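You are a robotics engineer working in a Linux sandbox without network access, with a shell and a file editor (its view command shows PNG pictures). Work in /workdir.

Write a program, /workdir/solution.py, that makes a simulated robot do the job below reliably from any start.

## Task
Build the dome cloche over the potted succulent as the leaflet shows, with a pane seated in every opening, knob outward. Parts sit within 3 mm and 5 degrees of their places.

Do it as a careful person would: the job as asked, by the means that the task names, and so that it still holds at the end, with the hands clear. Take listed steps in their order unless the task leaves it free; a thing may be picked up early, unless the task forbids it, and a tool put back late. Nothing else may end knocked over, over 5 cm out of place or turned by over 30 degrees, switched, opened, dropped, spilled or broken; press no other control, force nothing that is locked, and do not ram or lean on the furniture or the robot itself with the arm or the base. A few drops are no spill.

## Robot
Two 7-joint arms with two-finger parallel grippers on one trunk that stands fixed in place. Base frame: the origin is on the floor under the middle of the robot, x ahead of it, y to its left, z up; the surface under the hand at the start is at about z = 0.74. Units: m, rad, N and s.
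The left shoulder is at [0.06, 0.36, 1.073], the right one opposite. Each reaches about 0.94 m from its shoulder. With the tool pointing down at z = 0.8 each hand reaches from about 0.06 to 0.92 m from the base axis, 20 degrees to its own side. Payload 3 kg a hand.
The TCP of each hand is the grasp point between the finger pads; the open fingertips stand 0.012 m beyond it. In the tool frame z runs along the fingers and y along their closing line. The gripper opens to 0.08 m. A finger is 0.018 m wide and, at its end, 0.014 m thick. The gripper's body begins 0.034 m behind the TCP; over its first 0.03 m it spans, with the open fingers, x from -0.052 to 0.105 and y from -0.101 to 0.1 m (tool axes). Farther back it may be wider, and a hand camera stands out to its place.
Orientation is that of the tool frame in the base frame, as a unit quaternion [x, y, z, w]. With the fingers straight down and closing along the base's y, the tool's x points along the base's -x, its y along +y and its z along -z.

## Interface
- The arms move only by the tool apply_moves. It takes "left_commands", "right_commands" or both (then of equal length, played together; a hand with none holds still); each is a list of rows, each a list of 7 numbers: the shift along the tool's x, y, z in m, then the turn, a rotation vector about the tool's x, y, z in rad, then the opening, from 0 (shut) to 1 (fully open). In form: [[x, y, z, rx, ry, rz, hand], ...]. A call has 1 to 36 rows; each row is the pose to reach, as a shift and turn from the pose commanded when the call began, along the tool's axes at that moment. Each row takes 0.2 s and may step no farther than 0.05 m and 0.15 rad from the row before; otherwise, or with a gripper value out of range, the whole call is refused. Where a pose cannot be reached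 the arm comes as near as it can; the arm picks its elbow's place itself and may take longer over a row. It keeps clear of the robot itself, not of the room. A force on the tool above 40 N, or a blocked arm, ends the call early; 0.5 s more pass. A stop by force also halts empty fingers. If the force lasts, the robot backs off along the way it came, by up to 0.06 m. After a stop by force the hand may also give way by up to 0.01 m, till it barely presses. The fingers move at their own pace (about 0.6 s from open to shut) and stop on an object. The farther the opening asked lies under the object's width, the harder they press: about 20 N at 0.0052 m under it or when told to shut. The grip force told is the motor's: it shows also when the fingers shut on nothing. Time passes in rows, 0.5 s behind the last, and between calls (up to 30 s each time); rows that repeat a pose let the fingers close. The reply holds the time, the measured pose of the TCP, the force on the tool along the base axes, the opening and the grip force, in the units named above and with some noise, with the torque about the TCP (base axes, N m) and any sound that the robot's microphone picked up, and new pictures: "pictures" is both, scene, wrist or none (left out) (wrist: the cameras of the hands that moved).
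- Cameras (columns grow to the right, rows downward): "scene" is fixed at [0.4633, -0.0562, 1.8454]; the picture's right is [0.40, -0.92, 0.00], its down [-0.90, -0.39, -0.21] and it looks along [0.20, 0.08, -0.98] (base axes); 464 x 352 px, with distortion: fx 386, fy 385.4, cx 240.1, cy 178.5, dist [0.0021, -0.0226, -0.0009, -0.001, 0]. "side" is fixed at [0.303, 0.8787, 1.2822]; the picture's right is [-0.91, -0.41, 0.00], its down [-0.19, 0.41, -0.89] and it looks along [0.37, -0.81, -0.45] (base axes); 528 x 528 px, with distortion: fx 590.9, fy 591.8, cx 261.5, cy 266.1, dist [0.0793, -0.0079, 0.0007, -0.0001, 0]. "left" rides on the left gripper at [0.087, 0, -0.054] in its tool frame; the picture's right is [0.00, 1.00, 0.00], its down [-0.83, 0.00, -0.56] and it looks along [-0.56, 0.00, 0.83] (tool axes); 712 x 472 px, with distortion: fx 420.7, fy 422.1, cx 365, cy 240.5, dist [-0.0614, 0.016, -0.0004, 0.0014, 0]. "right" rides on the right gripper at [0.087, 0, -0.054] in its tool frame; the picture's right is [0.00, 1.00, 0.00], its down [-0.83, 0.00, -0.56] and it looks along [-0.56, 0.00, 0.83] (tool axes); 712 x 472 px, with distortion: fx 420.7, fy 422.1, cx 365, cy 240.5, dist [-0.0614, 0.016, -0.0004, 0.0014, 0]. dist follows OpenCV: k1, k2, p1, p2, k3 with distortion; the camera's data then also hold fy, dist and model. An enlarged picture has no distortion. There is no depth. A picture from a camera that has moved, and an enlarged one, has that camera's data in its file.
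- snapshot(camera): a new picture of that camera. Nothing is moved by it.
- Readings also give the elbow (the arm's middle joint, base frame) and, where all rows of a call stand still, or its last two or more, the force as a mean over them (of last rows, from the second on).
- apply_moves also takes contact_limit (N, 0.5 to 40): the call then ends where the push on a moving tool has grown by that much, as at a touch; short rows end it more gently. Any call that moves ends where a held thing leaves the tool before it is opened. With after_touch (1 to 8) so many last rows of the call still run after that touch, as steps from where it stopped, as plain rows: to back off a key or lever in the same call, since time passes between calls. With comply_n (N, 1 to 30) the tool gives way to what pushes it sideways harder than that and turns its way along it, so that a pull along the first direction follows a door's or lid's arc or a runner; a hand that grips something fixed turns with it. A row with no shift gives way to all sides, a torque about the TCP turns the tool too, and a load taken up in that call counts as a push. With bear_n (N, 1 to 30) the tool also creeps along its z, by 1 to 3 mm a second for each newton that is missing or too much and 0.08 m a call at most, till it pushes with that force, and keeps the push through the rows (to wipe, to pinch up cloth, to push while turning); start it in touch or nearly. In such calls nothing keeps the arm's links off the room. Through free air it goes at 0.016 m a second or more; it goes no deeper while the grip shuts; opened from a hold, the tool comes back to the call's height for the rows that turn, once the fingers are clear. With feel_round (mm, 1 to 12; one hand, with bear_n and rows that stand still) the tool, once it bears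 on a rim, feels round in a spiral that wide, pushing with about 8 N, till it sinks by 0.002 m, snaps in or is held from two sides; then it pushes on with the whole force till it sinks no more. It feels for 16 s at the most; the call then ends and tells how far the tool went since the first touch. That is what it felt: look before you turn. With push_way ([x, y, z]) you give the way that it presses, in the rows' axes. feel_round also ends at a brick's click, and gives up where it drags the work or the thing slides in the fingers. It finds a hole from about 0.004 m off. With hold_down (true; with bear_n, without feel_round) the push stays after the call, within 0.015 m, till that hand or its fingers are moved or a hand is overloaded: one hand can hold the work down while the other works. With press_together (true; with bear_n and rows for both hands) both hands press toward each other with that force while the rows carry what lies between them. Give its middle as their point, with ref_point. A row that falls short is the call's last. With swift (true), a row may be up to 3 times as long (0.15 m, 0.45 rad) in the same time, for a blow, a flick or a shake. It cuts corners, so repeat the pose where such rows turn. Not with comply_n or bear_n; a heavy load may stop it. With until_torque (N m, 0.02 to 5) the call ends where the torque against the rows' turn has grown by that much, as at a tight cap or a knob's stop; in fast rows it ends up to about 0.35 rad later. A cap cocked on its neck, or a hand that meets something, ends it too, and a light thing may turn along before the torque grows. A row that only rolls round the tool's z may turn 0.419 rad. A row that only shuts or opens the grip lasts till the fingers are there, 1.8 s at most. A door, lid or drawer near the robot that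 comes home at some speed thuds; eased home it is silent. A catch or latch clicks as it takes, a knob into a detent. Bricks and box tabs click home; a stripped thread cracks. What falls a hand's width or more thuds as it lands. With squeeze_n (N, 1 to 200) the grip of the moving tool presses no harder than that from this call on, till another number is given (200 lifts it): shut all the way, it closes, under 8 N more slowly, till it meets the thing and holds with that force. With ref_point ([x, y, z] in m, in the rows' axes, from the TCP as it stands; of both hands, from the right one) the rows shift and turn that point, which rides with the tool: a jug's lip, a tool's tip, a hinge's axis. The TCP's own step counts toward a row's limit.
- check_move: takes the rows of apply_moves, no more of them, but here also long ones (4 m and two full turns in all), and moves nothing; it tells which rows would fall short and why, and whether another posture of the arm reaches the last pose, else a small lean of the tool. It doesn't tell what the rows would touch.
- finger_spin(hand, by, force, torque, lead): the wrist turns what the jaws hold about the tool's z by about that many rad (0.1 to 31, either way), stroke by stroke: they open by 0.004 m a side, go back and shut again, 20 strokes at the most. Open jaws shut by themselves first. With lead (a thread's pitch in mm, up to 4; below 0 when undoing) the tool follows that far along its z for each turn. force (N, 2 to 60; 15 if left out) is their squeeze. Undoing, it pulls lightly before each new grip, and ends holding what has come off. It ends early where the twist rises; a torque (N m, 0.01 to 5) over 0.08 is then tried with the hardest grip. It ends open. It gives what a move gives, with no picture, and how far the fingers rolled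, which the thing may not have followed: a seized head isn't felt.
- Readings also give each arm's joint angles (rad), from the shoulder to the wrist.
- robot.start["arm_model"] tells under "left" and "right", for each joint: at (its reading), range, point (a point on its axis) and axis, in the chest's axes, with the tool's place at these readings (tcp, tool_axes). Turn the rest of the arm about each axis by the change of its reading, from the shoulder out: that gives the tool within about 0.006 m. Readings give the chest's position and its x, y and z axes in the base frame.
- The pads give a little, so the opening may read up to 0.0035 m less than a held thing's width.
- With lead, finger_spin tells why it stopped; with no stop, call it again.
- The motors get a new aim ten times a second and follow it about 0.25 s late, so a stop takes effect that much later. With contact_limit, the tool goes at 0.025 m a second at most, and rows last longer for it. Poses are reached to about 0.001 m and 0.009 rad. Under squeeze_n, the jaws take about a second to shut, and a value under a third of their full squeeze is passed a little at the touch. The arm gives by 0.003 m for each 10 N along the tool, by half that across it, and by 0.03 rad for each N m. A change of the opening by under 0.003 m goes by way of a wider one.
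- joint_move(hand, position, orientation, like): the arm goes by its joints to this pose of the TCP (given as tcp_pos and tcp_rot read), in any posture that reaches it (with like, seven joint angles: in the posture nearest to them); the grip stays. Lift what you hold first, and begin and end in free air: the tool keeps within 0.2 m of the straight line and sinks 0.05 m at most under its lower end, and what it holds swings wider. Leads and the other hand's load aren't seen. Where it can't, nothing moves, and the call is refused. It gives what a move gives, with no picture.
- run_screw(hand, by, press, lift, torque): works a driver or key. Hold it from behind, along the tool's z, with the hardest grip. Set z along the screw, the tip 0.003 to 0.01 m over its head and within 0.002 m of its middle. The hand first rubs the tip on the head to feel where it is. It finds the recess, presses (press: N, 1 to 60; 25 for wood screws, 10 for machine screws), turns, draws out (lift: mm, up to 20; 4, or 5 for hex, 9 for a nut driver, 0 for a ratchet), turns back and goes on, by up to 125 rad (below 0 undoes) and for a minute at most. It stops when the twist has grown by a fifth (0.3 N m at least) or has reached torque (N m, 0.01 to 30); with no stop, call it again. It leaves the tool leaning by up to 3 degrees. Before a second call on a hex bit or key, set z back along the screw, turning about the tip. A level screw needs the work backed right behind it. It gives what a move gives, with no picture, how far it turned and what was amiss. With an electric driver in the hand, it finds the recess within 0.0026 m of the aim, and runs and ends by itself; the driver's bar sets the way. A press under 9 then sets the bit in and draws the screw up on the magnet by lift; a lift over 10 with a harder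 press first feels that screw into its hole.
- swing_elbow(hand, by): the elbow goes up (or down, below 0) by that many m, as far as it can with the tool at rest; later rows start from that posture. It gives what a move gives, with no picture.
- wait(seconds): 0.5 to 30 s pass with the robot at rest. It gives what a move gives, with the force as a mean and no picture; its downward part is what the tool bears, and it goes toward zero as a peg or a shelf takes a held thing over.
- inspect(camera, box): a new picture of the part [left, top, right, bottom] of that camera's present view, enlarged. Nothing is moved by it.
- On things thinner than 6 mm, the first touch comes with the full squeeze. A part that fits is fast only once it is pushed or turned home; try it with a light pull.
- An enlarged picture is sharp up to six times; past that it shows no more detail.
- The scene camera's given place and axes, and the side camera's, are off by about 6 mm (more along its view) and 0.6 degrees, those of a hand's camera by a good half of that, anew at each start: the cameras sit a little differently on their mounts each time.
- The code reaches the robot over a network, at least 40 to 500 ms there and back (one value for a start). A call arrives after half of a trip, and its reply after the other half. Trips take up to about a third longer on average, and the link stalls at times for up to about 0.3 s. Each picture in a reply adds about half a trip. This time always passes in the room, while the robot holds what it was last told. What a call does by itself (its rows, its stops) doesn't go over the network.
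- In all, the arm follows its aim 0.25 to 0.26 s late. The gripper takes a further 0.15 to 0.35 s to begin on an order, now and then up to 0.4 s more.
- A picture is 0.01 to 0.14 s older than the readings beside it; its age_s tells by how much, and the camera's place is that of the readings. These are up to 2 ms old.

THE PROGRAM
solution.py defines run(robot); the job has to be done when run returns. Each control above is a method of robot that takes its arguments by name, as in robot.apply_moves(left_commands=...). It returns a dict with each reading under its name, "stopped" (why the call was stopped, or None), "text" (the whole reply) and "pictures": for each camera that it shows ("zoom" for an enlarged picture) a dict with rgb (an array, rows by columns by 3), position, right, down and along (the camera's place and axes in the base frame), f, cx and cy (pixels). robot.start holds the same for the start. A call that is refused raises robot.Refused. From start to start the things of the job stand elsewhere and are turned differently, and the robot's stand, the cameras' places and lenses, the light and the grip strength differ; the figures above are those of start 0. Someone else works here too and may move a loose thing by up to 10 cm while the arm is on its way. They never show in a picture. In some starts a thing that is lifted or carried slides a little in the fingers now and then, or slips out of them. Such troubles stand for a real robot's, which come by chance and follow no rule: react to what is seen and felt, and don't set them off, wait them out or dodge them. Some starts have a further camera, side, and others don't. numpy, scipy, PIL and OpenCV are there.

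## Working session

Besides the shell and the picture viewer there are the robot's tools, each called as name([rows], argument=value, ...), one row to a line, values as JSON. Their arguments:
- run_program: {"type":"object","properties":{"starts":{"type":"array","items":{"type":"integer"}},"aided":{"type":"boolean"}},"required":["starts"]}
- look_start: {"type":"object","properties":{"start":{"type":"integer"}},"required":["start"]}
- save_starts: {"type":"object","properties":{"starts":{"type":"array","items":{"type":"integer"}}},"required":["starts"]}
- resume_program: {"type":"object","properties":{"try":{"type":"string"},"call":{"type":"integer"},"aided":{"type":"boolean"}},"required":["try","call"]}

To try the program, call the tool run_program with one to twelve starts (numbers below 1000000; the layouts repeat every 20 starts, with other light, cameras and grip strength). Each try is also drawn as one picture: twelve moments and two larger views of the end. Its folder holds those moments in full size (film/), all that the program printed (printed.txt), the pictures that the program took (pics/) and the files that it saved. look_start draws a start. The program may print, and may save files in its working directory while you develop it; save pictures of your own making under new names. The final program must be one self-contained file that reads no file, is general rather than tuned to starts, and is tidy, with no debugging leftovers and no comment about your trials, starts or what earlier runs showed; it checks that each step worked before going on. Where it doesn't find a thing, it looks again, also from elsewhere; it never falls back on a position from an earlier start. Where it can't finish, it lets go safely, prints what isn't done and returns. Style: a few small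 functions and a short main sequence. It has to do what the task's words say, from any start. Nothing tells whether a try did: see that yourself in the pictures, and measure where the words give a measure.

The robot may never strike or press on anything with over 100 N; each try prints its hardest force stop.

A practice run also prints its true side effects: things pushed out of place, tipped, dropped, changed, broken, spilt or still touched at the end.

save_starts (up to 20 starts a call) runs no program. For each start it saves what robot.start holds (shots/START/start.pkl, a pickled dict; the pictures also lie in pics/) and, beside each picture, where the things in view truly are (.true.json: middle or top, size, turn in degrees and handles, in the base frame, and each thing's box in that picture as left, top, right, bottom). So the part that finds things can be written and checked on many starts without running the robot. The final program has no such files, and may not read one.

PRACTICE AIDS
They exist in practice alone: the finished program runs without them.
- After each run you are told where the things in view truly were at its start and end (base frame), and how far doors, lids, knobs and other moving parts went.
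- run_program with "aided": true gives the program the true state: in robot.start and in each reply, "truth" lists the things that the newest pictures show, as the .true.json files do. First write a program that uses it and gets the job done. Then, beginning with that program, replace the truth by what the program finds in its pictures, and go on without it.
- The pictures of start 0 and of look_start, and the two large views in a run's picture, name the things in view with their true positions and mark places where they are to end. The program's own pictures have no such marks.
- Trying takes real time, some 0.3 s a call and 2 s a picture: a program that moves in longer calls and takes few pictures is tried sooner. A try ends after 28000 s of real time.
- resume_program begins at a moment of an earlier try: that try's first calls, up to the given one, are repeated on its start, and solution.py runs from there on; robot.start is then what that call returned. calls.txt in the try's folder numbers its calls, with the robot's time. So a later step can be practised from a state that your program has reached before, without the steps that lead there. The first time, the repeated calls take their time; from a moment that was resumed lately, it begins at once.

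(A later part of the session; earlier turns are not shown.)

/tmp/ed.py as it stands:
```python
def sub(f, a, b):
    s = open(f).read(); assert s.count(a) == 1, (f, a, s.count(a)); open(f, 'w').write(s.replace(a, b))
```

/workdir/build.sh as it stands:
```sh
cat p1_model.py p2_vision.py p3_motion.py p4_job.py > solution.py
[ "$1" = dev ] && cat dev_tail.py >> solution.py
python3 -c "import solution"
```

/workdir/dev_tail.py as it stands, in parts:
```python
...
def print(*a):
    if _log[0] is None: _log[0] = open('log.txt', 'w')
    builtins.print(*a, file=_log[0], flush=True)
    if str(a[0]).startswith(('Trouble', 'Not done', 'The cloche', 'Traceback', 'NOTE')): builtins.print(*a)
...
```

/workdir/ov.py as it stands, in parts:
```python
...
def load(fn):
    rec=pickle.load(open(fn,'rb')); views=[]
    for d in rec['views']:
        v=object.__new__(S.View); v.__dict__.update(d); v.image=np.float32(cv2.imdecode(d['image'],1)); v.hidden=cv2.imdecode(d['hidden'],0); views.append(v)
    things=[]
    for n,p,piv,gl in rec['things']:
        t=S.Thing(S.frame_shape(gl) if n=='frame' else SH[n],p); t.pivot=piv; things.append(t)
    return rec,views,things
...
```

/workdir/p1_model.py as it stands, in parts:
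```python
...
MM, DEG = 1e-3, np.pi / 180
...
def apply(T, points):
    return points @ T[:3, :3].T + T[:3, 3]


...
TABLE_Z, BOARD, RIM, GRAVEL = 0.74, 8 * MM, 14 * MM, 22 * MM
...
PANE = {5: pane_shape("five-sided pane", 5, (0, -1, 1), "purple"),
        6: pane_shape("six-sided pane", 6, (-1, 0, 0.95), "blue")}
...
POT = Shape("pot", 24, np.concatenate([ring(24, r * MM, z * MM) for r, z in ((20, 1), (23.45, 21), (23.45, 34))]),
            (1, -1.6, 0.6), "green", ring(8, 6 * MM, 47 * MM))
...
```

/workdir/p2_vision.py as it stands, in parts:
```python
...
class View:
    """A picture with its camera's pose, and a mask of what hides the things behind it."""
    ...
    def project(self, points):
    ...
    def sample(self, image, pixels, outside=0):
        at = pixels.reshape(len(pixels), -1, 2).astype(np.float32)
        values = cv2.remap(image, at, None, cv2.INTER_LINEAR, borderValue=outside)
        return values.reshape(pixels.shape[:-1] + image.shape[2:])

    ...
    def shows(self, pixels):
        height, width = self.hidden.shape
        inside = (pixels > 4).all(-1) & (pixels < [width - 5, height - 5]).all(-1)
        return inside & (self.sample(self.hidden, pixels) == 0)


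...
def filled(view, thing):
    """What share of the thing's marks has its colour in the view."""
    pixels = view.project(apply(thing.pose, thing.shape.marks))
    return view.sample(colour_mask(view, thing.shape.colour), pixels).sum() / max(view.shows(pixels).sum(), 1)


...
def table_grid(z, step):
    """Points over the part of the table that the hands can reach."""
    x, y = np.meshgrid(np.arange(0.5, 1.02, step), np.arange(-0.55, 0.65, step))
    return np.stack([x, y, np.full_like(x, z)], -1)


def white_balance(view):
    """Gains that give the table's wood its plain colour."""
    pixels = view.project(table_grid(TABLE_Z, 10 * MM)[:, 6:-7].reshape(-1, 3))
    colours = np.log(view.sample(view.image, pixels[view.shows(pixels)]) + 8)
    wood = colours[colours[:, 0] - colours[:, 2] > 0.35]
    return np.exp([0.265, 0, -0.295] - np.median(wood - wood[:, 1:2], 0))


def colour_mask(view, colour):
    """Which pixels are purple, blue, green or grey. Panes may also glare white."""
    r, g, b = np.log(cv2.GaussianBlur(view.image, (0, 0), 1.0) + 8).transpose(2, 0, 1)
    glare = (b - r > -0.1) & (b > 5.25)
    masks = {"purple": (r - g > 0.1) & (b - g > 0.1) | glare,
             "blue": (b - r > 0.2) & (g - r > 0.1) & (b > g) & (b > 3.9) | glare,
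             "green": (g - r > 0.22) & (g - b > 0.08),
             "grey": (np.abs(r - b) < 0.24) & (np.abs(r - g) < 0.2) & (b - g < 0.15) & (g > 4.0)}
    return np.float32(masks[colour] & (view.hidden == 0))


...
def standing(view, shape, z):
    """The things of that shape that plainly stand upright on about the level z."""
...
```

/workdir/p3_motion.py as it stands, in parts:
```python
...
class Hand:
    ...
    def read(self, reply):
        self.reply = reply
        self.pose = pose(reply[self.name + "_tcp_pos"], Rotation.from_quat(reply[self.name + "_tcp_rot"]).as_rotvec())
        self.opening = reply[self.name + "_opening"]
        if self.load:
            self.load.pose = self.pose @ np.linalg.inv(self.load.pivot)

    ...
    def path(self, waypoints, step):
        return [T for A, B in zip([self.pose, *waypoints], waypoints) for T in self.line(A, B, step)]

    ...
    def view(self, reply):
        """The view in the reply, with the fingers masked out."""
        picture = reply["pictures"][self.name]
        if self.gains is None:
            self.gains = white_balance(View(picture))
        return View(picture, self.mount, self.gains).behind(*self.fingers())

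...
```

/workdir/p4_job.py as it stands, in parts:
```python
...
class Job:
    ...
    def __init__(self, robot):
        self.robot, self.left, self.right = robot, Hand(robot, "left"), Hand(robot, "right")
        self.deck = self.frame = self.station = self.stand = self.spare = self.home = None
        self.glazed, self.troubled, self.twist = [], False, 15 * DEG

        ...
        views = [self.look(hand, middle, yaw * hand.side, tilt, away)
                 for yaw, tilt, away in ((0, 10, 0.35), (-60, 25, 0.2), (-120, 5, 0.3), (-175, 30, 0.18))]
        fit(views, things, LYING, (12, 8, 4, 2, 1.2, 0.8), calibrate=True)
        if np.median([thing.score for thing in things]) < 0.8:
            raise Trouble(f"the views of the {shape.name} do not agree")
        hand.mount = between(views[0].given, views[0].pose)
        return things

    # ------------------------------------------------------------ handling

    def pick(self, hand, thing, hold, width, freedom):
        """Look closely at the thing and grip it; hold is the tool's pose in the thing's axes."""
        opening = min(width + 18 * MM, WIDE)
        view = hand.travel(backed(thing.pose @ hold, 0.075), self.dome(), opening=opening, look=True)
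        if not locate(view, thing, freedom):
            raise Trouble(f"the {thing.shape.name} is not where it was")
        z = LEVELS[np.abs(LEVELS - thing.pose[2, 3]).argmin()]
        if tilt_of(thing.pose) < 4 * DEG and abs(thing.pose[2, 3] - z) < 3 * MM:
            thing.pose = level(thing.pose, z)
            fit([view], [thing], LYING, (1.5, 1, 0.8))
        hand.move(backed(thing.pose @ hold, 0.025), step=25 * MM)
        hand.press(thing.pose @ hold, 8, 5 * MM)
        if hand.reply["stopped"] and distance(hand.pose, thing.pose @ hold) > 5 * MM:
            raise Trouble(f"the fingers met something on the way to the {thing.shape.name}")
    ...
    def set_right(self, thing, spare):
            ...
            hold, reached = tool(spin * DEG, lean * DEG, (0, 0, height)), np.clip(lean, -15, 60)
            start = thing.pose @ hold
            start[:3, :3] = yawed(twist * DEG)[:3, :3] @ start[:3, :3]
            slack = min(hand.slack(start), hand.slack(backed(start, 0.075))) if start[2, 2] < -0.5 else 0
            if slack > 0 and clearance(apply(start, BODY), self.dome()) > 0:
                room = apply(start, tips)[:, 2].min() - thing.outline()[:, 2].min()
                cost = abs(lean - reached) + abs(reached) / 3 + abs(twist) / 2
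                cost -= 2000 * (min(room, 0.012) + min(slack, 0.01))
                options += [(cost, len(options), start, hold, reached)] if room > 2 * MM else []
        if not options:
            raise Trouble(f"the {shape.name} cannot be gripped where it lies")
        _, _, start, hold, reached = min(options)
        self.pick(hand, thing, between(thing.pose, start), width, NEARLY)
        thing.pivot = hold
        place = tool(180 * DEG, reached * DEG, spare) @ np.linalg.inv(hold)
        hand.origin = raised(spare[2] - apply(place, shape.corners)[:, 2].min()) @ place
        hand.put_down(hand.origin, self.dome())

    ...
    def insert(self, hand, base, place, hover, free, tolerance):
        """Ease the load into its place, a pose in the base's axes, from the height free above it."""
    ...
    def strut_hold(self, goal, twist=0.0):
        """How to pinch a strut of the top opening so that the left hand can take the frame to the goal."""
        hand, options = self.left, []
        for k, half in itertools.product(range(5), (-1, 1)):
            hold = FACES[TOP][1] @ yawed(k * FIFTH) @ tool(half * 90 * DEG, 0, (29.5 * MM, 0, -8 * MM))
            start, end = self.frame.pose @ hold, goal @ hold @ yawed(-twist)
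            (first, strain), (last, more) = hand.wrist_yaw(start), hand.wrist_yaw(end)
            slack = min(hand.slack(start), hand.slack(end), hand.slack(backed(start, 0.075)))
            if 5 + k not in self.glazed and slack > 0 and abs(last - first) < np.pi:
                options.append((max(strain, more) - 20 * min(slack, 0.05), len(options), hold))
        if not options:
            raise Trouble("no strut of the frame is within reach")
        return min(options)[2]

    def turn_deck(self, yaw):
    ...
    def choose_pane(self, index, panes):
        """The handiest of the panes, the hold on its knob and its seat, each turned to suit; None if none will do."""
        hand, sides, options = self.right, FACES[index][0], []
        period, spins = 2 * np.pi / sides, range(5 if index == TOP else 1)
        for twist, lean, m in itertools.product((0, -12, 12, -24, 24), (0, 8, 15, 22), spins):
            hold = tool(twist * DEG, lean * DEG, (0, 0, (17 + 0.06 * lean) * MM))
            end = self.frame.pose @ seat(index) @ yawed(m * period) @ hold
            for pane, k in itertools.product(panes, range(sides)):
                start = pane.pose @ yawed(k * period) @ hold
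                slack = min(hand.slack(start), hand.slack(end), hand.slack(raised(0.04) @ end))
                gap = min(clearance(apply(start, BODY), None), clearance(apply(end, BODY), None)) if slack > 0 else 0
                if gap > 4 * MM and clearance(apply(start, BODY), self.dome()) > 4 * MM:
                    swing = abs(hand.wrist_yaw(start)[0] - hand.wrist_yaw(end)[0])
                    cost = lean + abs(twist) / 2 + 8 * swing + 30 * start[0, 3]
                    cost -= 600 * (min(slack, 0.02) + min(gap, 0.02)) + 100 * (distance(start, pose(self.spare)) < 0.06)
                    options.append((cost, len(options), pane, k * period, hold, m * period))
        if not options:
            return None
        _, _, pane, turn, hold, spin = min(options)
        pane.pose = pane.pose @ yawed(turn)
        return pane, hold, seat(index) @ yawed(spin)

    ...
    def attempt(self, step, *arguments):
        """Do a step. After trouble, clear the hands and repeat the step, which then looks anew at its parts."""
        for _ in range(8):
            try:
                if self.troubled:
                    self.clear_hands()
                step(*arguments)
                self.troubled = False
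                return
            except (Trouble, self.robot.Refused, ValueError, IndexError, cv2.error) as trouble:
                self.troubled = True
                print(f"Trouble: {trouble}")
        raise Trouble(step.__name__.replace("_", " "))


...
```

```bash
cd /workdir && python3 - <<'E'
import sys; sys.path.insert(0,'/tmp')
from ed import sub
sub('p2_vision.py','''    """Gains that give the table's wood its plain colour."""
    pixels = view.project(table_grid(TABLE_Z, 10 * MM)[:, 6:-7].reshape(-1, 3))
    colours = np.log(view.sample(view.image, pixels[view.shows(pixels)]) + 8)
    wood = colours[colours[:, 0] - colours[:, 2] > 0.35]
    return np.exp([0.265, 0, -0.295] - np.median(wood - wood[:, 1:2], 0))
''','''    """Gains that give the table's wood its plain colour, and brighten it if it is dim."""
    pixels = view.project(table_grid(TABLE_Z, 10 * MM)[:, 6:-7].reshape(-1, 3))
    colours = np.log(view.sample(view.image, pixels[view.shows(pixels)]) + 8)
    warmth = colours[:, 0] - colours[:, 2]
    wood = colours[warmth > np.median(warmth) - 0.21]
    lift = max(4.55 - np.median(wood[:, 1]), 0)
    return np.exp(lift + np.array([0.255, 0, -0.28]) - np.median(wood - wood[:, 1:2], 0))
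''')
sub('p2_vision.py','''    """Which pixels are purple, blue, green or grey. Panes may also glare white."""''',
'''    """Which pixels are purple, blue, green, grey, or glass of either tint. Panes may also glare white."""''')
sub('p2_vision.py','''             "green": (g''','''             "glass": (b - g > 0.08) | (b - r > 0.2) | glare,
             "green": (g''')
sub('p2_vision.py','''    """What share of the thing's marks has its colour in the view."""
    pixels = view.project(apply(thing.pose, thing.shape.marks))
    return view.sample(colour_mask(view, thing.shape.colour), pixels).sum() / max(view.shows(pixels).sum(), 1)
''','''    """What share of the thing's marks is on leaves, for the pot, or on glass, for a pane."""
    pixels = view.project(apply(thing.pose, thing.shape.marks))
    mask = colour_mask(view, "green" if thing.shape is POT else "glass")
    return view.sample(mask, pixels).sum() / max(view.shows(pixels).sum(), 1)
''')
s=open('p4_job.py').read()
s=s.replace('self.glazed, self.troubled, self.twist = [], False, 15 * DEG','self.glazed, self.troubles, self.twist = [], 0, 15 * DEG')
s=s.replace('self.troubled = False','self.troubles = 0').replace('self.troubled = True','self.troubles += 1').replace('self.troubled','self.troubles')
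open('p4_job.py','w').write(s)
sub('p4_job.py','''    # ------------------------------------------------------------ handling

''','''    # ------------------------------------------------------------ handling

    def best(self, options):
        """The option that costs least, without its cost. After repeated trouble, another one gives a new view."""
        rank = int(len(options) * np.clip(self.troubles - 1, 0, 6) / 10)
        return sorted(options, key=lambda option: option[0])[rank][1:]

''')
sub('p4_job.py','''options += [(cost, len(options), start, hold, reached)] if room''','''options += [(cost, start, hold, reached)] if room''')
sub('p4_job.py','''        _, _, start, hold, reached = min(options)
''','''        start, hold, reached = min(options, key=lambda option: option[0])[1:]
''')
sub('p4_job.py','''min(slack, 0.05), len(options), hold))''','''min(slack, 0.05), hold))''')
sub('p4_job.py','''        return min(options)[2]
''','''        return self.best(options)[0]
''')
sub('p4_job.py','''options.append((cost, len(options), pane, k * period''','''options.append((cost, pane, k * period''')
sub('p4_job.py','''        _, _, pane, turn, hold, spin = min(options)
''','''        pane, turn, hold, spin = self.best(options)
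''')
E
sh build.sh dev && cat > t_light.py <<'E'
import pickle,glob,numpy as np,cv2,json
from ov import *
np.set_printoptions(precision=2,suppress=True,linewidth=200)
def pic(fn):
    j=json.load(open(fn[:-4]+'.json')); j['rgb']=cv2.imread(fn)[...,::-1]; return j
seen=set()
for d in sorted(glob.glob('runs/01[0678]_start*')):
    s=d.split('start')[1]
    if s in seen: continue
    seen.add(s); out=[]
    for h,shapes in (('left',(S.DECK,S.FRAME)),('right',(S.PANE[5],S.PANE[6],S.POT))):
        fn=[f for f in sorted(glob.glob(d+f'/pics/*_{h}.png')) if '/000_' not in f][0]
        p=pic(fn); g=S.white_balance(S.View(p)); v=S.View(p,gains=g)
        S.locate=S._locate
        out.append(str(g))
        for sh in shapes:
            f=S.standing(v,sh,S.TABLE_Z+(S.BOARD if h=='right' else 0)); out.append('%s %d %.2f'%(sh.name[:3],len(f),min([t.score for t in f] or [0])))
    print(s.rjust(3),*out)
E
python3 t_light.py
```

```text
  1 [1.11 1.09 1.06] dec 1 0.99 fra 1 0.59 [1.05 1.03 1.01] fiv 6 1.00 six 5 1.00 pot 1 0.56
 10 [1.13 1.12 1.04] dec 1 0.99 fra 1 0.64 [1.17 1.16 1.08] fiv 6 0.97 six 5 1.00 pot 1 0.65
 11 [1.2  1.18 1.14] dec 1 0.99 fra 1 0.60 [1.05 1.   0.96] fiv 6 1.00 six 5 1.00 pot 1 0.93
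 12 [1.   1.   0.96] dec 1 0.99 fra 1 0.53 [1.02 1.   0.94] fiv 6 0.94 six 5 1.00 pot 1 0.83
  2 [0.96 1.   1.01] dec 1 0.99 fra 1 0.64 [0.94 1.   1.02] fiv 6 1.00 six 5 1.00 pot 1 0.55
  3 [1.03 1.04 1.01] dec 1 0.93 fra 1 0.57 [1.04 1.   0.94] fiv 6 1.00 six 5 1.00 pot 1 0.69
  4 [1.   1.   0.94] dec 1 0.99 fra 1 0.64 [1.05 1.04 0.99] fiv 6 1.00 six 5 1.00 pot 1 0.62
  5 [0.98 1.   1.01] dec 1 0.99 fra 1 0.66 [1.13 1.14 1.15] fiv 5 1.00 six 5 1.00 pot 1 0.50
  6 [1.04 1.   0.95] dec 1 0.95 fra 1 0.64 [1.07 1.   0.96] fiv 6 1.00 six 5 1.00 pot 1 0.59
  7 [1.08 1.04 0.96] dec 1 0.99 fra 1 0.64 [1.09 1.06 1.03] fiv 5 1.00 six 5 1.00 pot 1 0.53
  8 [1.02 1.   0.93] dec 1 0.99 fra 1 0.68 [1.03 1.   0.96] fiv 6 1.00 six 5 1.00 pot 1 0.61
  9 [1.06 1.04 1.03] dec 1 0.99 fra 1 0.59 [1.04 1.03 1.04] fiv 6 1.00 six 5 1.00 pot 1 0.88
 13 [1.01 1.   0.96] dec 1 1.00 fra 1 0.70 [1.01 1.   0.98] fiv 6 1.00 six 5 1.00 pot 1 0.71
 14 [1.04 1.05 1.08] dec 1 0.99 fra 1 0.61 [0.98 1.   1.04] fiv 6 1.00 six 5 1.00 pot 1 0.69
 15 [0.95 1.   1.04] dec 1 0.99 fra 1 0.53 [1. 1. 1.] fiv 6 1.00 six 5 1.00 pot 1 0.69
 16 [1.17 1.2  1.19] dec 1 1.00 fra 1 0.68 [1.07 1.04 1.02] fiv 6 1.00 six 5 1.00 pot 1 0.63
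 17 [0.99 1.06 1.1 ] dec 1 0.99 fra 1 0.63 [0.99 1.03 1.03] fiv 6 1.00 six 5 1.00 pot 1 0.67
 18 [0.99 1.   0.97] dec 1 0.99 fra 1 0.68 [1.02 1.   0.95] fiv 6 1.00 six 5 1.00 pot 1 0.63
 19 [1.02 1.   1.  ] dec 1 0.99 fra 1 0.61 [1.01 1.   1.01] fiv 6 1.00 six 5 1.00 pot 1 0.74
100 [1.   1.   0.97] dec 1 0.99 fra 1 0.64 [1.02 1.   0.97] fiv 6 1.00 six 5 1.00 pot 1 0.71
101 [1.06 1.09 1.02] dec 1 0.92 fra 1 0.67 [1.04 1.05 1.02] fiv 5 1.00 six 5 1.00 pot 1 0.59
102 [1.22 1.2  1.12] dec 1 0.96 fra 1 0.68 [1.01 1.   0.97] fiv 6 1.00 six 5 1.00 pot 1 0.56
103 [1.16 1.15 1.12] dec 1 0.95 fra 1 0.65 [1.06 1.04 0.99] fiv 6 1.00 six 5 1.00 pot 1 0.65
104 [1.04 1.06 1.02] dec 1 0.99 fra 1 0.63 [0.99 1.   0.96] fiv 6 1.00 six 5 1.00 pot 1 0.72
106 [1.22 1.17 1.15] dec 1 0.91 fra 1 0.64 [1.29 1.09 0.96] fiv 6 0.89 six 5 1.00 pot 1 0.70
108 [1.05 1.04 1.05] dec 1 0.96 fra 1 0.64 [1.08 1.1  1.08] fiv 6 1.00 six 5 1.00 pot 1 0.81
110 [0.97 1.   1.  ] dec 1 0.99 fra 1 0.60 [1.05 1.03 1.01] fiv 6 1.00 six 5 1.00 pot 1 0.71
111 [1.07 1.   0.95] dec 1 0.99 fra 1 0.58 [1.09 1.05 1.01] fiv 6 1.00 six 5 1.00 pot 1 0.81
114 [1.02 1.   0.99] dec 1 1.00 fra 1 0.63 [0.98 1.   1.  ] fiv 6 1.00 six 5 1.00 pot 1 0.74
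118 [1.09 1.13 1.12] dec 1 0.93 fra 1 0.56 [1.61 1.55 1.47] fiv 6 1.00 six 5 1.00 pot 1 0.53
119 [1.01 1.   1.  ] dec 1 1.00 fra 1 0.65 [1.03 1.   0.97] fiv 6 1.00 six 5 1.00 pot 1 0.69
```

run_program(starts=[106,118,205,207,209,210,212,216,222,225,232,237], aided=true)

```text
start 106: the program ran to its end; ended at 602 s after 281 calls; force stops 0; side effects: none; picture: runs/021_start106/film.png
truly, at the start (base frame, m): cloche deck middle [0.806, 0.095, 0.751], turned -92.0 degrees; dome frame middle [0.766, 0.399, 0.792], turned -83.0 degrees; potted succulent middle [0.878, -0.096, 0.776], turned 91.0 degrees; five-sided pane middle [0.722, -0.191, 0.757], turned 91.0 degrees; six-sided pane middle [0.641, -0.102, 0.757], turned 128.0 degrees; six-sided pane middle [0.645, -0.28, 0.757], turned 115.0 degrees; six-sided pane middle [0.801, -0.187, 0.757], turned 124.0 degrees; six-sided pane middle [0.882, -0.274, 0.757], turned 121.0 degrees; six-sided pane middle [0.724, -0.278, 0.757], turned 128.0 degrees; five-sided pane middle [0.643, -0.193, 0.757], turned 85.0 degrees; five-sided pane middle [0.721, -0.102, 0.757], turned 94.0 degrees; five-sided pane middle [0.799, -0.101, 0.757], turned 91.0 degrees; five-sided pane middle [0.804, -0.279, 0.757], turned 98.0 degrees; five-sided pane middle [0.88, -0.188, 0.757], turned 85.0 degrees; dome pane board middle [0.762, -0.188, 0.744], turned -89.0 degrees; cloche leaflet middle [1.063, 0.094, 0.873], turned -91.0 degrees
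truly, at the end (base frame, m): cloche deck middle [0.776, 0.117, 0.751], turned -88.0 degrees; dome frame middle [0.776, 0.121, 0.806], turned -90.0 degrees; potted succulent middle [0.776, 0.117, 0.782], turned 95.0 degrees; five-sided pane middle [0.773, 0.217, 0.8], turned 9.0 degrees; six-sided pane middle [0.84, 0.097, 0.837], turned -83.0 degrees; six-sided pane middle [0.777, 0.05, 0.837], turned -155.0 degrees; six-sided pane middle [0.736, 0.17, 0.837], turned 61.0 degrees; six-sided pane middle [0.713, 0.096, 0.837], turned 133.0 degrees; six-sided pane middle [0.815, 0.171, 0.837], turned -11.0 degrees; five-sided pane middle [0.68, 0.144, 0.8], turned 81.0 degrees; five-sided pane middle [0.87, 0.151, 0.8], turned -63.0 degrees; five-sided pane middle [0.719, 0.036, 0.802], turned -126.0 degrees; five-sided pane middle [0.838, 0.038, 0.8], turned -135.0 degrees; five-sided pane middle [0.778, 0.114, 0.862], turned 126.0 degrees; dome pane board middle [0.762, -0.188, 0.744], turned -89.0 degrees
The cloche is built.

start 118: the program ran to its end; ended at 607 s after 279 calls; force stops 0; side effects: none; picture: runs/021_start118/film.png
truly, at the start (base frame, m): cloche deck middle [0.786, 0.113, 0.751], turned -92.0 degrees; dome frame middle [0.722, 0.378, 0.792], turned -84.0 degrees; potted succulent middle [0.87, -0.083, 0.776], turned 93.0 degrees; five-sided pane middle [0.716, -0.182, 0.757], turned 93.0 degrees; six-sided pane middle [0.633, -0.094, 0.757], turned 130.0 degrees; six-sided pane middle [0.642, -0.272, 0.757], turned 117.0 degrees; six-sided pane middle [0.795, -0.175, 0.757], turned 126.0 degrees; six-sided pane middle [0.878, -0.26, 0.757], turned 123.0 degrees; six-sided pane middle [0.721, -0.268, 0.757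], turned 130.0 degrees; five-sided pane middle [0.637, -0.186, 0.757], turned 87.0 degrees; five-sided pane middle [0.712, -0.093, 0.757], turned 96.0 degrees; five-sided pane middle [0.791, -0.089, 0.757], turned 93.0 degrees; five-sided pane middle [0.8, -0.267, 0.757], turned 100.0 degrees; five-sided pane middle [0.874, -0.174, 0.757], turned 87.0 degrees; dome pane board middle [0.756, -0.177, 0.744], turned -87.0 degrees
truly, at the end (base frame, m): cloche deck middle [0.764, 0.126, 0.751], turned -90.0 degrees; dome frame middle [0.765, 0.13, 0.806], turned -91.0 degrees; potted succulent middle [0.764, 0.126, 0.782], turned 95.0 degrees; five-sided pane middle [0.669, 0.157, 0.8], turned 79.0 degrees; six-sided pane middle [0.828, 0.104, 0.837], turned -85.0 degrees; six-sided pane middle [0.763, 0.06, 0.837], turned -157.0 degrees; six-sided pane middle [0.726, 0.181, 0.837], turned 59.0 degrees; six-sided pane middle [0.7, 0.108, 0.837], turned 131.0 degrees; six-sided pane middle [0.805, 0.179, 0.837], turned -13.0 degrees; five-sided pane middle [0.86, 0.157, 0.8], turned -65.0 degrees; five-sided pane middle [0.764, 0.226, 0.8], turned 7.0 degrees; five-sided pane middle [0.704, 0.048, 0.802], turned -127.0 degrees; five-sided pane middle [0.823, 0.045, 0.8], turned -137.0 degrees; five-sided pane middle [0.767, 0.124, 0.862], turned 125.0 degrees; dome pane board middle [0.756, -0.177, 0.744], turned -87.0 degrees
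The cloche is built.

start 205: the program ran to its end; ended at 742 s after 328 calls; force stops 0; side effects: none; picture: runs/021_start205/film.png
truly, at the start (base frame, m): cloche deck middle [0.803, 0.137, 0.751], turned -87.0 degrees; dome frame middle [0.713, 0.397, 0.792], turned -92.0 degrees; potted succulent middle [0.853, -0.063, 0.776], turned 99.0 degrees; five-sided pane middle [0.71, -0.178, 0.757], turned 99.0 degrees; six-sided pane middle [0.618, -0.099, 0.757], turned 136.0 degrees; six-sided pane middle [0.645, -0.275, 0.757], turned 123.0 degrees; six-sided pane middle [0.788, -0.163, 0.757], turned 132.0 degrees; six-sided pane middle [0.88, -0.239, 0.757], turned 129.0 degrees; six-sided pane middle [0.723, -0.263, 0.757], turned 136.0 degrees; five-sided pane middle [0.632, -0.19, 0.757], turned 93.0 degrees; five-sided pane middle [0.697, -0.09, 0.757], turned 102.0 degrees; five-sided pane middle [0.775, -0.078, 0.757], turned 99.0 degrees; five-sided pane middle [0.802, -0.254, 0.757], turned 106.0 degrees; five-sided pane middle [0.866, -0.154, 0.757], turned 93.0 degrees; dome pane board middle [0.749, -0.169, 0.744], turned -81.0 degrees
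truly, at the end (base frame, m): cloche deck middle [0.769, 0.123, 0.751], turned -92.0 degrees; dome frame middle [0.769, 0.127, 0.806], turned -94.0 degrees; potted succulent middle [0.769, 0.123, 0.782], turned 93.0 degrees; five-sided pane middle [0.865, 0.15, 0.8], turned -67.0 degrees; six-sided pane middle [0.704, 0.106, 0.837], turned 129.0 degrees; six-sided pane middle [0.765, 0.056, 0.837], turned -159.0 degrees; six-sided pane middle [0.811, 0.175, 0.837], turned -15.0 degrees; six-sided pane middle [0.733, 0.18, 0.837], turned 57.0 degrees; six-sided pane middle [0.831, 0.099, 0.837], turned -87.0 degrees; five-sided pane middle [0.675, 0.157, 0.8], turned 77.0 degrees; five-sided pane middle [0.773, 0.223, 0.8], turned 5.0 degrees; five-sided pane middle [0.706, 0.046, 0.802], turned -130.0 degrees; five-sided pane middle [0.824, 0.04, 0.8], turned -139.0 degrees; five-sided pane middle [0.771, 0.121, 0.862], turned 122.0 degrees; dome pane board middle [0.749, -0.169, 0.744], turned -81.0 degrees
Trouble: the pot does not go in
The cloche is built.

start 207: the program ran to its end; ended at 738 s after 293 calls; force stops 0; side effects: none; picture: runs/021_start207/film.png
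truly, at the start (base frame, m): cloche deck middle [0.809, 0.144, 0.751], turned -89.0 degrees; dome frame middle [0.753, 0.403, 0.792], turned -86.0 degrees; potted succulent middle [0.856, -0.075, 0.776], turned 95.0 degrees; five-sided pane middle [0.707, -0.18, 0.757], turned 95.0 degrees; six-sided pane middle [0.62, -0.095, 0.757], turned 132.0 degrees; six-sided pane middle [0.635, -0.272, 0.757], turned 119.0 degrees; six-sided pane middle [0.785, -0.17, 0.757], turned 128.0 degrees; six-sided pane middle [0.871, -0.252, 0.757], turned 125.0 degrees; six-sided pane middle [0.714, -0.266, 0.757], turned 132.0 degrees; five-sided pane middle [0.628, -0.186, 0.757], turned 89.0 degrees; five-sided pane middle [0.699, -0.091, 0.757], turned 98.0 degrees; five-sided pane middle [0.778, -0.084, 0.757], turned 95.0 degrees; five-sided pane middle [0.793, -0.262, 0.757], turned 102.0 degrees; five-sided pane middle [0.864, -0.166, 0.757], turned 89.0 degrees; dome pane board middle [0.746, -0.174, 0.744], turned -85.0 degrees
truly, at the end (base frame, m): cloche deck middle [0.776, 0.13, 0.751], turned -90.0 degrees; dome frame middle [0.776, 0.134, 0.806], turned -91.0 degrees; potted succulent middle [0.775, 0.131, 0.782], turned 97.0 degrees; five-sided pane middle [0.871, 0.163, 0.8], turned -64.0 degrees; six-sided pane middle [0.84, 0.109, 0.837], turned -84.0 degrees; six-sided pane middle [0.775, 0.064, 0.837], turned -156.0 degrees; six-sided pane middle [0.738, 0.185, 0.837], turned 60.0 degrees; six-sided pane middle [0.713, 0.111, 0.837], turned 132.0 degrees; six-sided pane middle [0.816, 0.184, 0.837], turned -12.0 degrees; five-sided pane middle [0.681, 0.16, 0.8], turned 80.0 degrees; five-sided pane middle [0.775, 0.23, 0.8], turned 8.0 degrees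; five-sided pane middle [0.717, 0.051, 0.802], turned -127.0 degrees; five-sided pane middle [0.836, 0.05, 0.8], turned -136.0 degrees; five-sided pane middle [0.778, 0.128, 0.862], turned 125.0 degrees; dome pane board middle [0.746, -0.174, 0.744], turned -85.0 degrees
The cloche is built.

start 209: the program ran to its end; ended at 596 s after 279 calls; force stops 0; side effects: none; picture: runs/021_start209/film.png
truly, at the start (base frame, m): cloche deck middle [0.741, 0.142, 0.751], turned -90.0 degrees; dome frame middle [0.769, 0.401, 0.792], turned -92.0 degrees; potted succulent middle [0.884, -0.115, 0.776], turned 82.0 degrees; five-sided pane middle [0.714, -0.184, 0.757], turned 82.0 degrees; six-sided pane middle [0.649, -0.083, 0.757], turned 119.0 degrees; six-sided pane middle [0.624, -0.259, 0.757], turned 106.0 degrees; six-sided pane middle [0.793, -0.193, 0.757], turned 115.0 degrees; six-sided pane middle [0.859, -0.292, 0.757], turned 112.0 degrees; six-sided pane middle [0.702, -0.27, 0.757], turned 119.0 degrees; five-sided pane middle [0.636, -0.173, 0.757], turned 76.0 degrees; five-sided pane middle [0.727, -0.096, 0.757], turned 85.0 degrees; five-sided pane middle [0.805, -0.107, 0.757], turned 82.0 degrees; five-sided pane middle [0.781, -0.283, 0.757], turned 89.0 degrees; five-sided pane middle [0.871, -0.206, 0.757], turned 76.0 degrees; dome pane board middle [0.754, -0.187, 0.744], turned -98.0 degrees
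truly, at the end (base frame, m): cloche deck middle [0.766, 0.124, 0.751], turned -88.0 degrees; dome frame middle [0.766, 0.128, 0.806], turned -89.0 degrees; potted succulent middle [0.766, 0.123, 0.782], turned 86.0 degrees; five-sided pane middle [0.86, 0.159, 0.8], turned -63.0 degrees; six-sided pane middle [0.767, 0.057, 0.837], turned -155.0 degrees; six-sided pane middle [0.83, 0.104, 0.837], turned -83.0 degrees; six-sided pane middle [0.726, 0.177, 0.837], turned 61.0 degrees; six-sided pane middle [0.702, 0.103, 0.837], turned 133.0 degrees; six-sided pane middle [0.805, 0.178, 0.837], turned -11.0 degrees; five-sided pane middle [0.67, 0.151, 0.8], turned 81.0 degrees; five-sided pane middle [0.763, 0.224, 0.8], turned 9.0 degrees; five-sided pane middle [0.71, 0.041, 0.8], turned 153.0 degrees; five-sided pane middle [0.828, 0.045, 0.8], turned -135.0 degrees; five-sided pane middle [0.767, 0.122, 0.862], turned 127.0 degrees; dome pane board middle [0.754, -0.187, 0.744], turned -98.0 degrees
The cloche is built.

start 210: the program ran to its end; ended at 608 s after 283 calls; force stops 0; side effects: none; picture: runs/021_start210/film.png
truly, at the start (base frame, m): cloche deck middle [0.769, 0.108, 0.751], turned -102.0 degrees; dome frame middle [0.771, 0.387, 0.792], turned -95.0 degrees; potted succulent middle [0.874, -0.106, 0.776], turned 90.0 degrees; five-sided pane middle [0.716, -0.197, 0.757], turned 90.0 degrees; six-sided pane middle [0.637, -0.106, 0.757], turned 127.0 degrees; six-sided pane middle [0.637, -0.284, 0.757], turned 114.0 degrees; six-sided pane middle [0.795, -0.195, 0.757], turned 123.0 degrees; six-sided pane middle [0.874, -0.284, 0.757], turned 120.0 degrees; six-sided pane middle [0.716, -0.284,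 0.757], turned 127.0 degrees; five-sided pane middle [0.636, -0.197, 0.757], turned 84.0 degrees; five-sided pane middle [0.716, -0.108, 0.757], turned 93.0 degrees; five-sided pane middle [0.795, -0.108, 0.757], turned 90.0 degrees; five-sided pane middle [0.795, -0.286, 0.757], turned 97.0 degrees; five-sided pane middle [0.873, -0.197, 0.757], turned 84.0 degrees; dome pane board middle [0.755, -0.195, 0.744], turned -90.0 degrees
truly, at the end (base frame, m): cloche deck middle [0.766, 0.126, 0.751], turned -100.0 degrees; dome frame middle [0.766, 0.13, 0.806], turned -101.0 degrees; potted succulent middle [0.766, 0.126, 0.782], turned 98.0 degrees; five-sided pane middle [0.865, 0.141, 0.8], turned -75.0 degrees; six-sided pane middle [0.824, 0.094, 0.837], turned -94.0 degrees; six-sided pane middle [0.753, 0.061, 0.837], turned -166.0 degrees; six-sided pane middle [0.738, 0.187, 0.837], turned 50.0 degrees; six-sided pane middle [0.699, 0.119, 0.837], turned 122.0 degrees; six-sided pane middle [0.815, 0.172, 0.837], turned -22.0 degrees; five-sided pane middle [0.677, 0.173, 0.8], turned 69.0 degrees; five-sided pane middle [0.783, 0.225, 0.8], turned -3.0 degrees; five-sided pane middle [0.695, 0.056, 0.8], turned 141.0 degrees; five-sided pane middle [0.811, 0.037, 0.8], turned -147.0 degrees; five-sided pane middle [0.768, 0.124, 0.862], turned 115.0 degrees; dome pane board middle [0.755, -0.195, 0.744], turned -90.0 degrees
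The cloche is built.

start 212: the program ran to its end; ended at 701 s after 288 calls; force stops 0; side effects: none; picture: runs/021_start212/film.png
truly, at the start (base frame, m): cloche deck middle [0.745, 0.108, 0.751], turned -103.0 degrees; dome frame middle [0.762, 0.379, 0.792], turned -92.0 degrees; potted succulent middle [0.874, -0.106, 0.776], turned 90.0 degrees; five-sided pane middle [0.716, -0.197, 0.757], turned 90.0 degrees; six-sided pane middle [0.637, -0.106, 0.757], turned 127.0 degrees; six-sided pane middle [0.637, -0.284, 0.757], turned 114.0 degrees; six-sided pane middle [0.795, -0.195, 0.757], turned 123.0 degrees; six-sided pane middle [0.874, -0.284, 0.757], turned 120.0 degrees; six-sided pane middle [0.716, -0.284, 0.757], turned 127.0 degrees; five-sided pane middle [0.636, -0.197, 0.757], turned 84.0 degrees; five-sided pane middle [0.716, -0.108, 0.757], turned 93.0 degrees; five-sided pane middle [0.795, -0.108, 0.757], turned 90.0 degrees; five-sided pane middle [0.795, -0.286, 0.757], turned 97.0 degrees; five-sided pane middle [0.873, -0.197, 0.757], turned 84.0 degrees; dome pane board middle [0.755, -0.195, 0.744], turned -90.0 degrees
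truly, at the end (base frame, m): cloche deck middle [0.766, 0.126, 0.751], turned -101.0 degrees; dome frame middle [0.767, 0.129, 0.806], turned -102.0 degrees; potted succulent middle [0.766, 0.126, 0.782], turned 96.0 degrees; five-sided pane middle [0.865, 0.139, 0.8], turned -76.0 degrees; six-sided pane middle [0.824, 0.093, 0.837], turned -95.0 degrees; six-sided pane middle [0.752, 0.06, 0.837], turned -167.0 degrees; six-sided pane middle [0.738, 0.187, 0.837], turned 49.0 degrees; six-sided pane middle [0.699, 0.119, 0.837], turned 121.0 degrees; six-sided pane middle [0.815, 0.171, 0.837], turned -23.0 degrees; five-sided pane middle [0.678, 0.173, 0.8], turned 68.0 degrees; five-sided pane middle [0.784, 0.224, 0.8], turned -4.0 degrees; five-sided pane middle [0.694, 0.057, 0.8], turned 140.0 degrees; five-sided pane middle [0.809, 0.036, 0.8], turned -148.0 degrees; five-sided pane middle [0.768, 0.123, 0.862], turned 114.0 degrees; dome pane board middle [0.755, -0.195, 0.744], turned -90.0 degrees
The cloche is built.

start 216: the program ran to its end; ended at 704 s after 284 calls; force stops 0; side effects: none; picture: runs/021_start216/film.png
truly, at the start (base frame, m): cloche deck middle [0.762, 0.108, 0.751], turned -81.0 degrees; dome frame middle [0.751, 0.397, 0.792], turned -75.0 degrees; potted succulent middle [0.874, -0.106, 0.776], turned 90.0 degrees; five-sided pane middle [0.716, -0.197, 0.757], turned 90.0 degrees; six-sided pane middle [0.637, -0.106, 0.757], turned 127.0 degrees; six-sided pane middle [0.637, -0.284, 0.757], turned 114.0 degrees; six-sided pane middle [0.795, -0.195, 0.757], turned 123.0 degrees; six-sided pane middle [0.874, -0.284, 0.757], turned 120.0 degrees; six-sided pane middle [0.716, -0.284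, 0.757], turned 127.0 degrees; five-sided pane middle [0.636, -0.197, 0.757], turned 84.0 degrees; five-sided pane middle [0.716, -0.108, 0.757], turned 93.0 degrees; five-sided pane middle [0.795, -0.108, 0.757], turned 90.0 degrees; five-sided pane middle [0.795, -0.286, 0.757], turned 97.0 degrees; five-sided pane middle [0.873, -0.197, 0.757], turned 84.0 degrees; dome pane board middle [0.755, -0.195, 0.744], turned -90.0 degrees
truly, at the end (base frame, m): cloche deck middle [0.765, 0.126, 0.751], turned -86.0 degrees; dome frame middle [0.765, 0.13, 0.806], turned -87.0 degrees; potted succulent middle [0.764, 0.126, 0.782], turned 80.0 degrees; five-sided pane middle [0.857, 0.165, 0.8], turned -61.0 degrees; six-sided pane middle [0.829, 0.109, 0.837], turned -81.0 degrees; six-sided pane middle [0.768, 0.06, 0.837], turned -153.0 degrees; six-sided pane middle [0.723, 0.178, 0.837], turned 63.0 degrees; six-sided pane middle [0.703, 0.102, 0.837], turned 135.0 degrees; six-sided pane middle [0.801, 0.183, 0.837], turned -9.0 degrees; five-sided pane middle [0.668, 0.15, 0.8], turned 83.0 degrees; five-sided pane middle [0.757, 0.226, 0.8], turned 11.0 degrees; five-sided pane middle [0.712, 0.041, 0.8], turned 155.0 degrees; five-sided pane middle [0.83, 0.05, 0.8], turned -133.0 degrees; five-sided pane middle [0.767, 0.125, 0.862], turned 129.0 degrees; dome pane board middle [0.755, -0.195, 0.744], turned -90.0 degrees
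The cloche is built.

start 222: the program ran to its end; ended at 656 s after 302 calls; force stops 0; side effects: none; picture: runs/021_start222/film.png
truly, at the start (base frame, m): cloche deck middle [0.794, 0.099, 0.751], turned -91.0 degrees; dome frame middle [0.769, 0.382, 0.792], turned -83.0 degrees; potted succulent middle [0.875, -0.1, 0.776], turned 90.0 degrees; five-sided pane middle [0.716, -0.191, 0.757], turned 90.0 degrees; six-sided pane middle [0.638, -0.099, 0.757], turned 127.0 degrees; six-sided pane middle [0.636, -0.277, 0.757], turned 114.0 degrees; six-sided pane middle [0.795, -0.189, 0.757], turned 123.0 degrees; six-sided pane middle [0.873, -0.278, 0.757], turned 120.0 degrees; six-sided pane middle [0.715, -0.277, 0.757], turned 127.0 degrees; five-sided pane middle [0.637, -0.191, 0.757], turned 84.0 degrees; five-sided pane middle [0.717, -0.102, 0.757], turned 93.0 degrees; five-sided pane middle [0.795, -0.103, 0.757], turned 90.0 degrees; five-sided pane middle [0.795, -0.28, 0.757], turned 97.0 degrees; five-sided pane middle [0.874, -0.192, 0.757], turned 84.0 degrees; dome pane board middle [0.755, -0.189, 0.744], turned -90.0 degrees
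truly, at the end (base frame, m): cloche deck middle [0.767, 0.125, 0.751], turned -89.0 degrees; dome frame middle [0.767, 0.128, 0.806], turned -90.0 degrees; potted succulent middle [0.767, 0.124, 0.782], turned 95.0 degrees; five-sided pane middle [0.861, 0.158, 0.8], turned -64.0 degrees; six-sided pane middle [0.831, 0.104, 0.837], turned -83.0 degrees; six-sided pane middle [0.767, 0.058, 0.837], turned -155.0 degrees; six-sided pane middle [0.728, 0.179, 0.837], turned 61.0 degrees; six-sided pane middle [0.703, 0.104, 0.837], turned 133.0 degrees; six-sided pane middle [0.806, 0.178, 0.837], turned -11.0 degrees; five-sided pane middle [0.671, 0.153, 0.8], turned 80.0 degrees; five-sided pane middle [0.764, 0.224, 0.8], turned 8.0 degrees; five-sided pane middle [0.71, 0.042, 0.8], turned 152.0 degrees; five-sided pane middle [0.828, 0.045, 0.8], turned -136.0 degrees; five-sided pane middle [0.769, 0.122, 0.862], turned 126.0 degrees; dome pane board middle [0.755, -0.189, 0.744], turned -90.0 degrees
Trouble: the six-sided pane is not where it was
Trouble: the five-sided pane slipped out of the fingers
The cloche is built.

start 225: the program ran to its end; ended at 624 s after 291 calls; force stops 0; side effects: none; picture: runs/021_start225/film.png
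truly, at the start (base frame, m): cloche deck middle [0.803, 0.137, 0.751], turned -87.0 degrees; dome frame middle [0.713, 0.397, 0.792], turned -92.0 degrees; potted succulent middle [0.853, -0.063, 0.776], turned 99.0 degrees; five-sided pane middle [0.71, -0.178, 0.757], turned 99.0 degrees; six-sided pane middle [0.618, -0.099, 0.757], turned 136.0 degrees; six-sided pane middle [0.645, -0.275, 0.757], turned 123.0 degrees; six-sided pane middle [0.788, -0.163, 0.757], turned 132.0 degrees; six-sided pane middle [0.88, -0.239, 0.757], turned 129.0 degrees; six-sided pane middle [0.723, -0.263, 0.757], turned 136.0 degrees; five-sided pane middle [0.632, -0.19, 0.757], turned 93.0 degrees; five-sided pane middle [0.697, -0.09, 0.757], turned 102.0 degrees; five-sided pane middle [0.775, -0.078, 0.757], turned 99.0 degrees; five-sided pane middle [0.802, -0.254, 0.757], turned 106.0 degrees; five-sided pane middle [0.866, -0.154, 0.757], turned 93.0 degrees; dome pane board middle [0.749, -0.169, 0.744], turned -81.0 degrees
truly, at the end (base frame, m): cloche deck middle [0.77, 0.126, 0.751], turned -90.0 degrees; dome frame middle [0.77, 0.13, 0.806], turned -91.0 degrees; potted succulent middle [0.77, 0.125, 0.782], turned 102.0 degrees; five-sided pane middle [0.865, 0.158, 0.8], turned -65.0 degrees; six-sided pane middle [0.833, 0.104, 0.837], turned -84.0 degrees; six-sided pane middle [0.769, 0.059, 0.837], turned -156.0 degrees; six-sided pane middle [0.732, 0.181, 0.837], turned 60.0 degrees; six-sided pane middle [0.706, 0.106, 0.837], turned 132.0 degrees; six-sided pane middle [0.81, 0.179, 0.837], turned -12.0 degrees; five-sided pane middle [0.675, 0.156, 0.8], turned 79.0 degrees; five-sided pane middle [0.769, 0.226, 0.8], turned 7.0 degrees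; five-sided pane middle [0.711, 0.046, 0.802], turned -127.0 degrees; five-sided pane middle [0.829, 0.045, 0.8], turned -137.0 degrees; five-sided pane middle [0.772, 0.124, 0.862], turned 126.0 degrees; dome pane board middle [0.749, -0.169, 0.744], turned -81.0 degrees
The cloche is built.

start 232: the program ran to its end; ended at 596 s after 281 calls; force stops 0; side effects: none; picture: runs/021_start232/film.png
truly, at the start (base frame, m): cloche deck middle [0.745, 0.108, 0.751], turned -103.0 degrees; dome frame middle [0.762, 0.379, 0.792], turned -92.0 degrees; potted succulent middle [0.874, -0.106, 0.776], turned 90.0 degrees; five-sided pane middle [0.716, -0.197, 0.757], turned 90.0 degrees; six-sided pane middle [0.637, -0.106, 0.757], turned 127.0 degrees; six-sided pane middle [0.637, -0.284, 0.757], turned 114.0 degrees; six-sided pane middle [0.795, -0.195, 0.757], turned 123.0 degrees; six-sided pane middle [0.874, -0.284, 0.757], turned 120.0 degrees; six-sided pane middle [0.716, -0.284, 0.757], turned 127.0 degrees; five-sided pane middle [0.636, -0.197, 0.757], turned 84.0 degrees; five-sided pane middle [0.716, -0.108, 0.757], turned 93.0 degrees; five-sided pane middle [0.795, -0.108, 0.757], turned 90.0 degrees; five-sided pane middle [0.795, -0.286, 0.757], turned 97.0 degrees; five-sided pane middle [0.873, -0.197, 0.757], turned 84.0 degrees; dome pane board middle [0.755, -0.195, 0.744], turned -90.0 degrees
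truly, at the end (base frame, m): cloche deck middle [0.765, 0.125, 0.751], turned -98.0 degrees; dome frame middle [0.766, 0.129, 0.806], turned -100.0 degrees; potted succulent middle [0.766, 0.125, 0.782], turned 99.0 degrees; five-sided pane middle [0.864, 0.143, 0.8], turned -73.0 degrees; six-sided pane middle [0.825, 0.095, 0.837], turned -93.0 degrees; six-sided pane middle [0.754, 0.06, 0.837], turned -165.0 degrees; six-sided pane middle [0.736, 0.185, 0.837], turned 51.0 degrees; six-sided pane middle [0.699, 0.116, 0.837], turned 123.0 degrees; six-sided pane middle [0.813, 0.172, 0.837], turned -21.0 degrees; five-sided pane middle [0.676, 0.17, 0.8], turned 71.0 degrees; five-sided pane middle [0.779, 0.225, 0.8], turned -1.0 degrees; five-sided pane middle [0.696, 0.054, 0.8], turned 143.0 degrees; five-sided pane middle [0.813, 0.037, 0.8], turned -145.0 degrees; five-sided pane middle [0.766, 0.123, 0.862], turned 117.0 degrees; dome pane board middle [0.755, -0.195, 0.744], turned -90.0 degrees
The cloche is built.

start 237: the program ran to its end; ended at 623 s after 284 calls; force stops 0; side effects: none; picture: runs/021_start237/film.png
truly, at the start (base frame, m): cloche deck middle [0.759, 0.1, 0.751], turned -96.0 degrees; dome frame middle [0.732, 0.391, 0.792], turned -87.0 degrees; potted succulent middle [0.874, -0.106, 0.776], turned 90.0 degrees; five-sided pane middle [0.716, -0.198, 0.757], turned 90.0 degrees; six-sided pane middle [0.637, -0.106, 0.757], turned 127.0 degrees; six-sided pane middle [0.637, -0.284, 0.757], turned 114.0 degrees; six-sided pane middle [0.795, -0.195, 0.757], turned 123.0 degrees; six-sided pane middle [0.874, -0.284, 0.757], turned 120.0 degrees; six-sided pane middle [0.716, -0.284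, 0.757], turned 127.0 degrees; five-sided pane middle [0.636, -0.198, 0.757], turned 84.0 degrees; five-sided pane middle [0.716, -0.109, 0.757], turned 93.0 degrees; five-sided pane middle [0.795, -0.109, 0.757], turned 90.0 degrees; five-sided pane middle [0.795, -0.287, 0.757], turned 97.0 degrees; five-sided pane middle [0.873, -0.198, 0.757], turned 84.0 degrees; dome pane board middle [0.755, -0.195, 0.744], turned -90.0 degrees
truly, at the end (base frame, m): cloche deck middle [0.764, 0.123, 0.751], turned -94.0 degrees; dome frame middle [0.765, 0.127, 0.806], turned -95.0 degrees; potted succulent middle [0.764, 0.123, 0.782], turned 88.0 degrees; five-sided pane middle [0.861, 0.148, 0.8], turned -69.0 degrees; six-sided pane middle [0.826, 0.097, 0.837], turned -88.0 degrees; six-sided pane middle [0.759, 0.057, 0.837], turned -160.0 degrees; six-sided pane middle [0.73, 0.181, 0.837], turned 56.0 degrees; six-sided pane middle [0.699, 0.108, 0.837], turned 128.0 degrees; six-sided pane middle [0.808, 0.173, 0.837], turned -16.0 degrees; five-sided pane middle [0.672, 0.16, 0.8], turned 75.0 degrees; five-sided pane middle [0.77, 0.223, 0.8], turned 3.0 degrees; five-sided pane middle [0.701, 0.046, 0.8], turned 147.0 degrees; five-sided pane middle [0.819, 0.039, 0.8], turned -141.0 degrees; five-sided pane middle [0.766, 0.12, 0.862], turned 121.0 degrees; dome pane board middle [0.755, -0.195, 0.744], turned -90.0 degrees
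The cloche is built.
```

```bash
cd /workdir; N=40 python3 runstat.py 19 | grep -v "standing<\|pane_in<"
```

```text
(no output)
```

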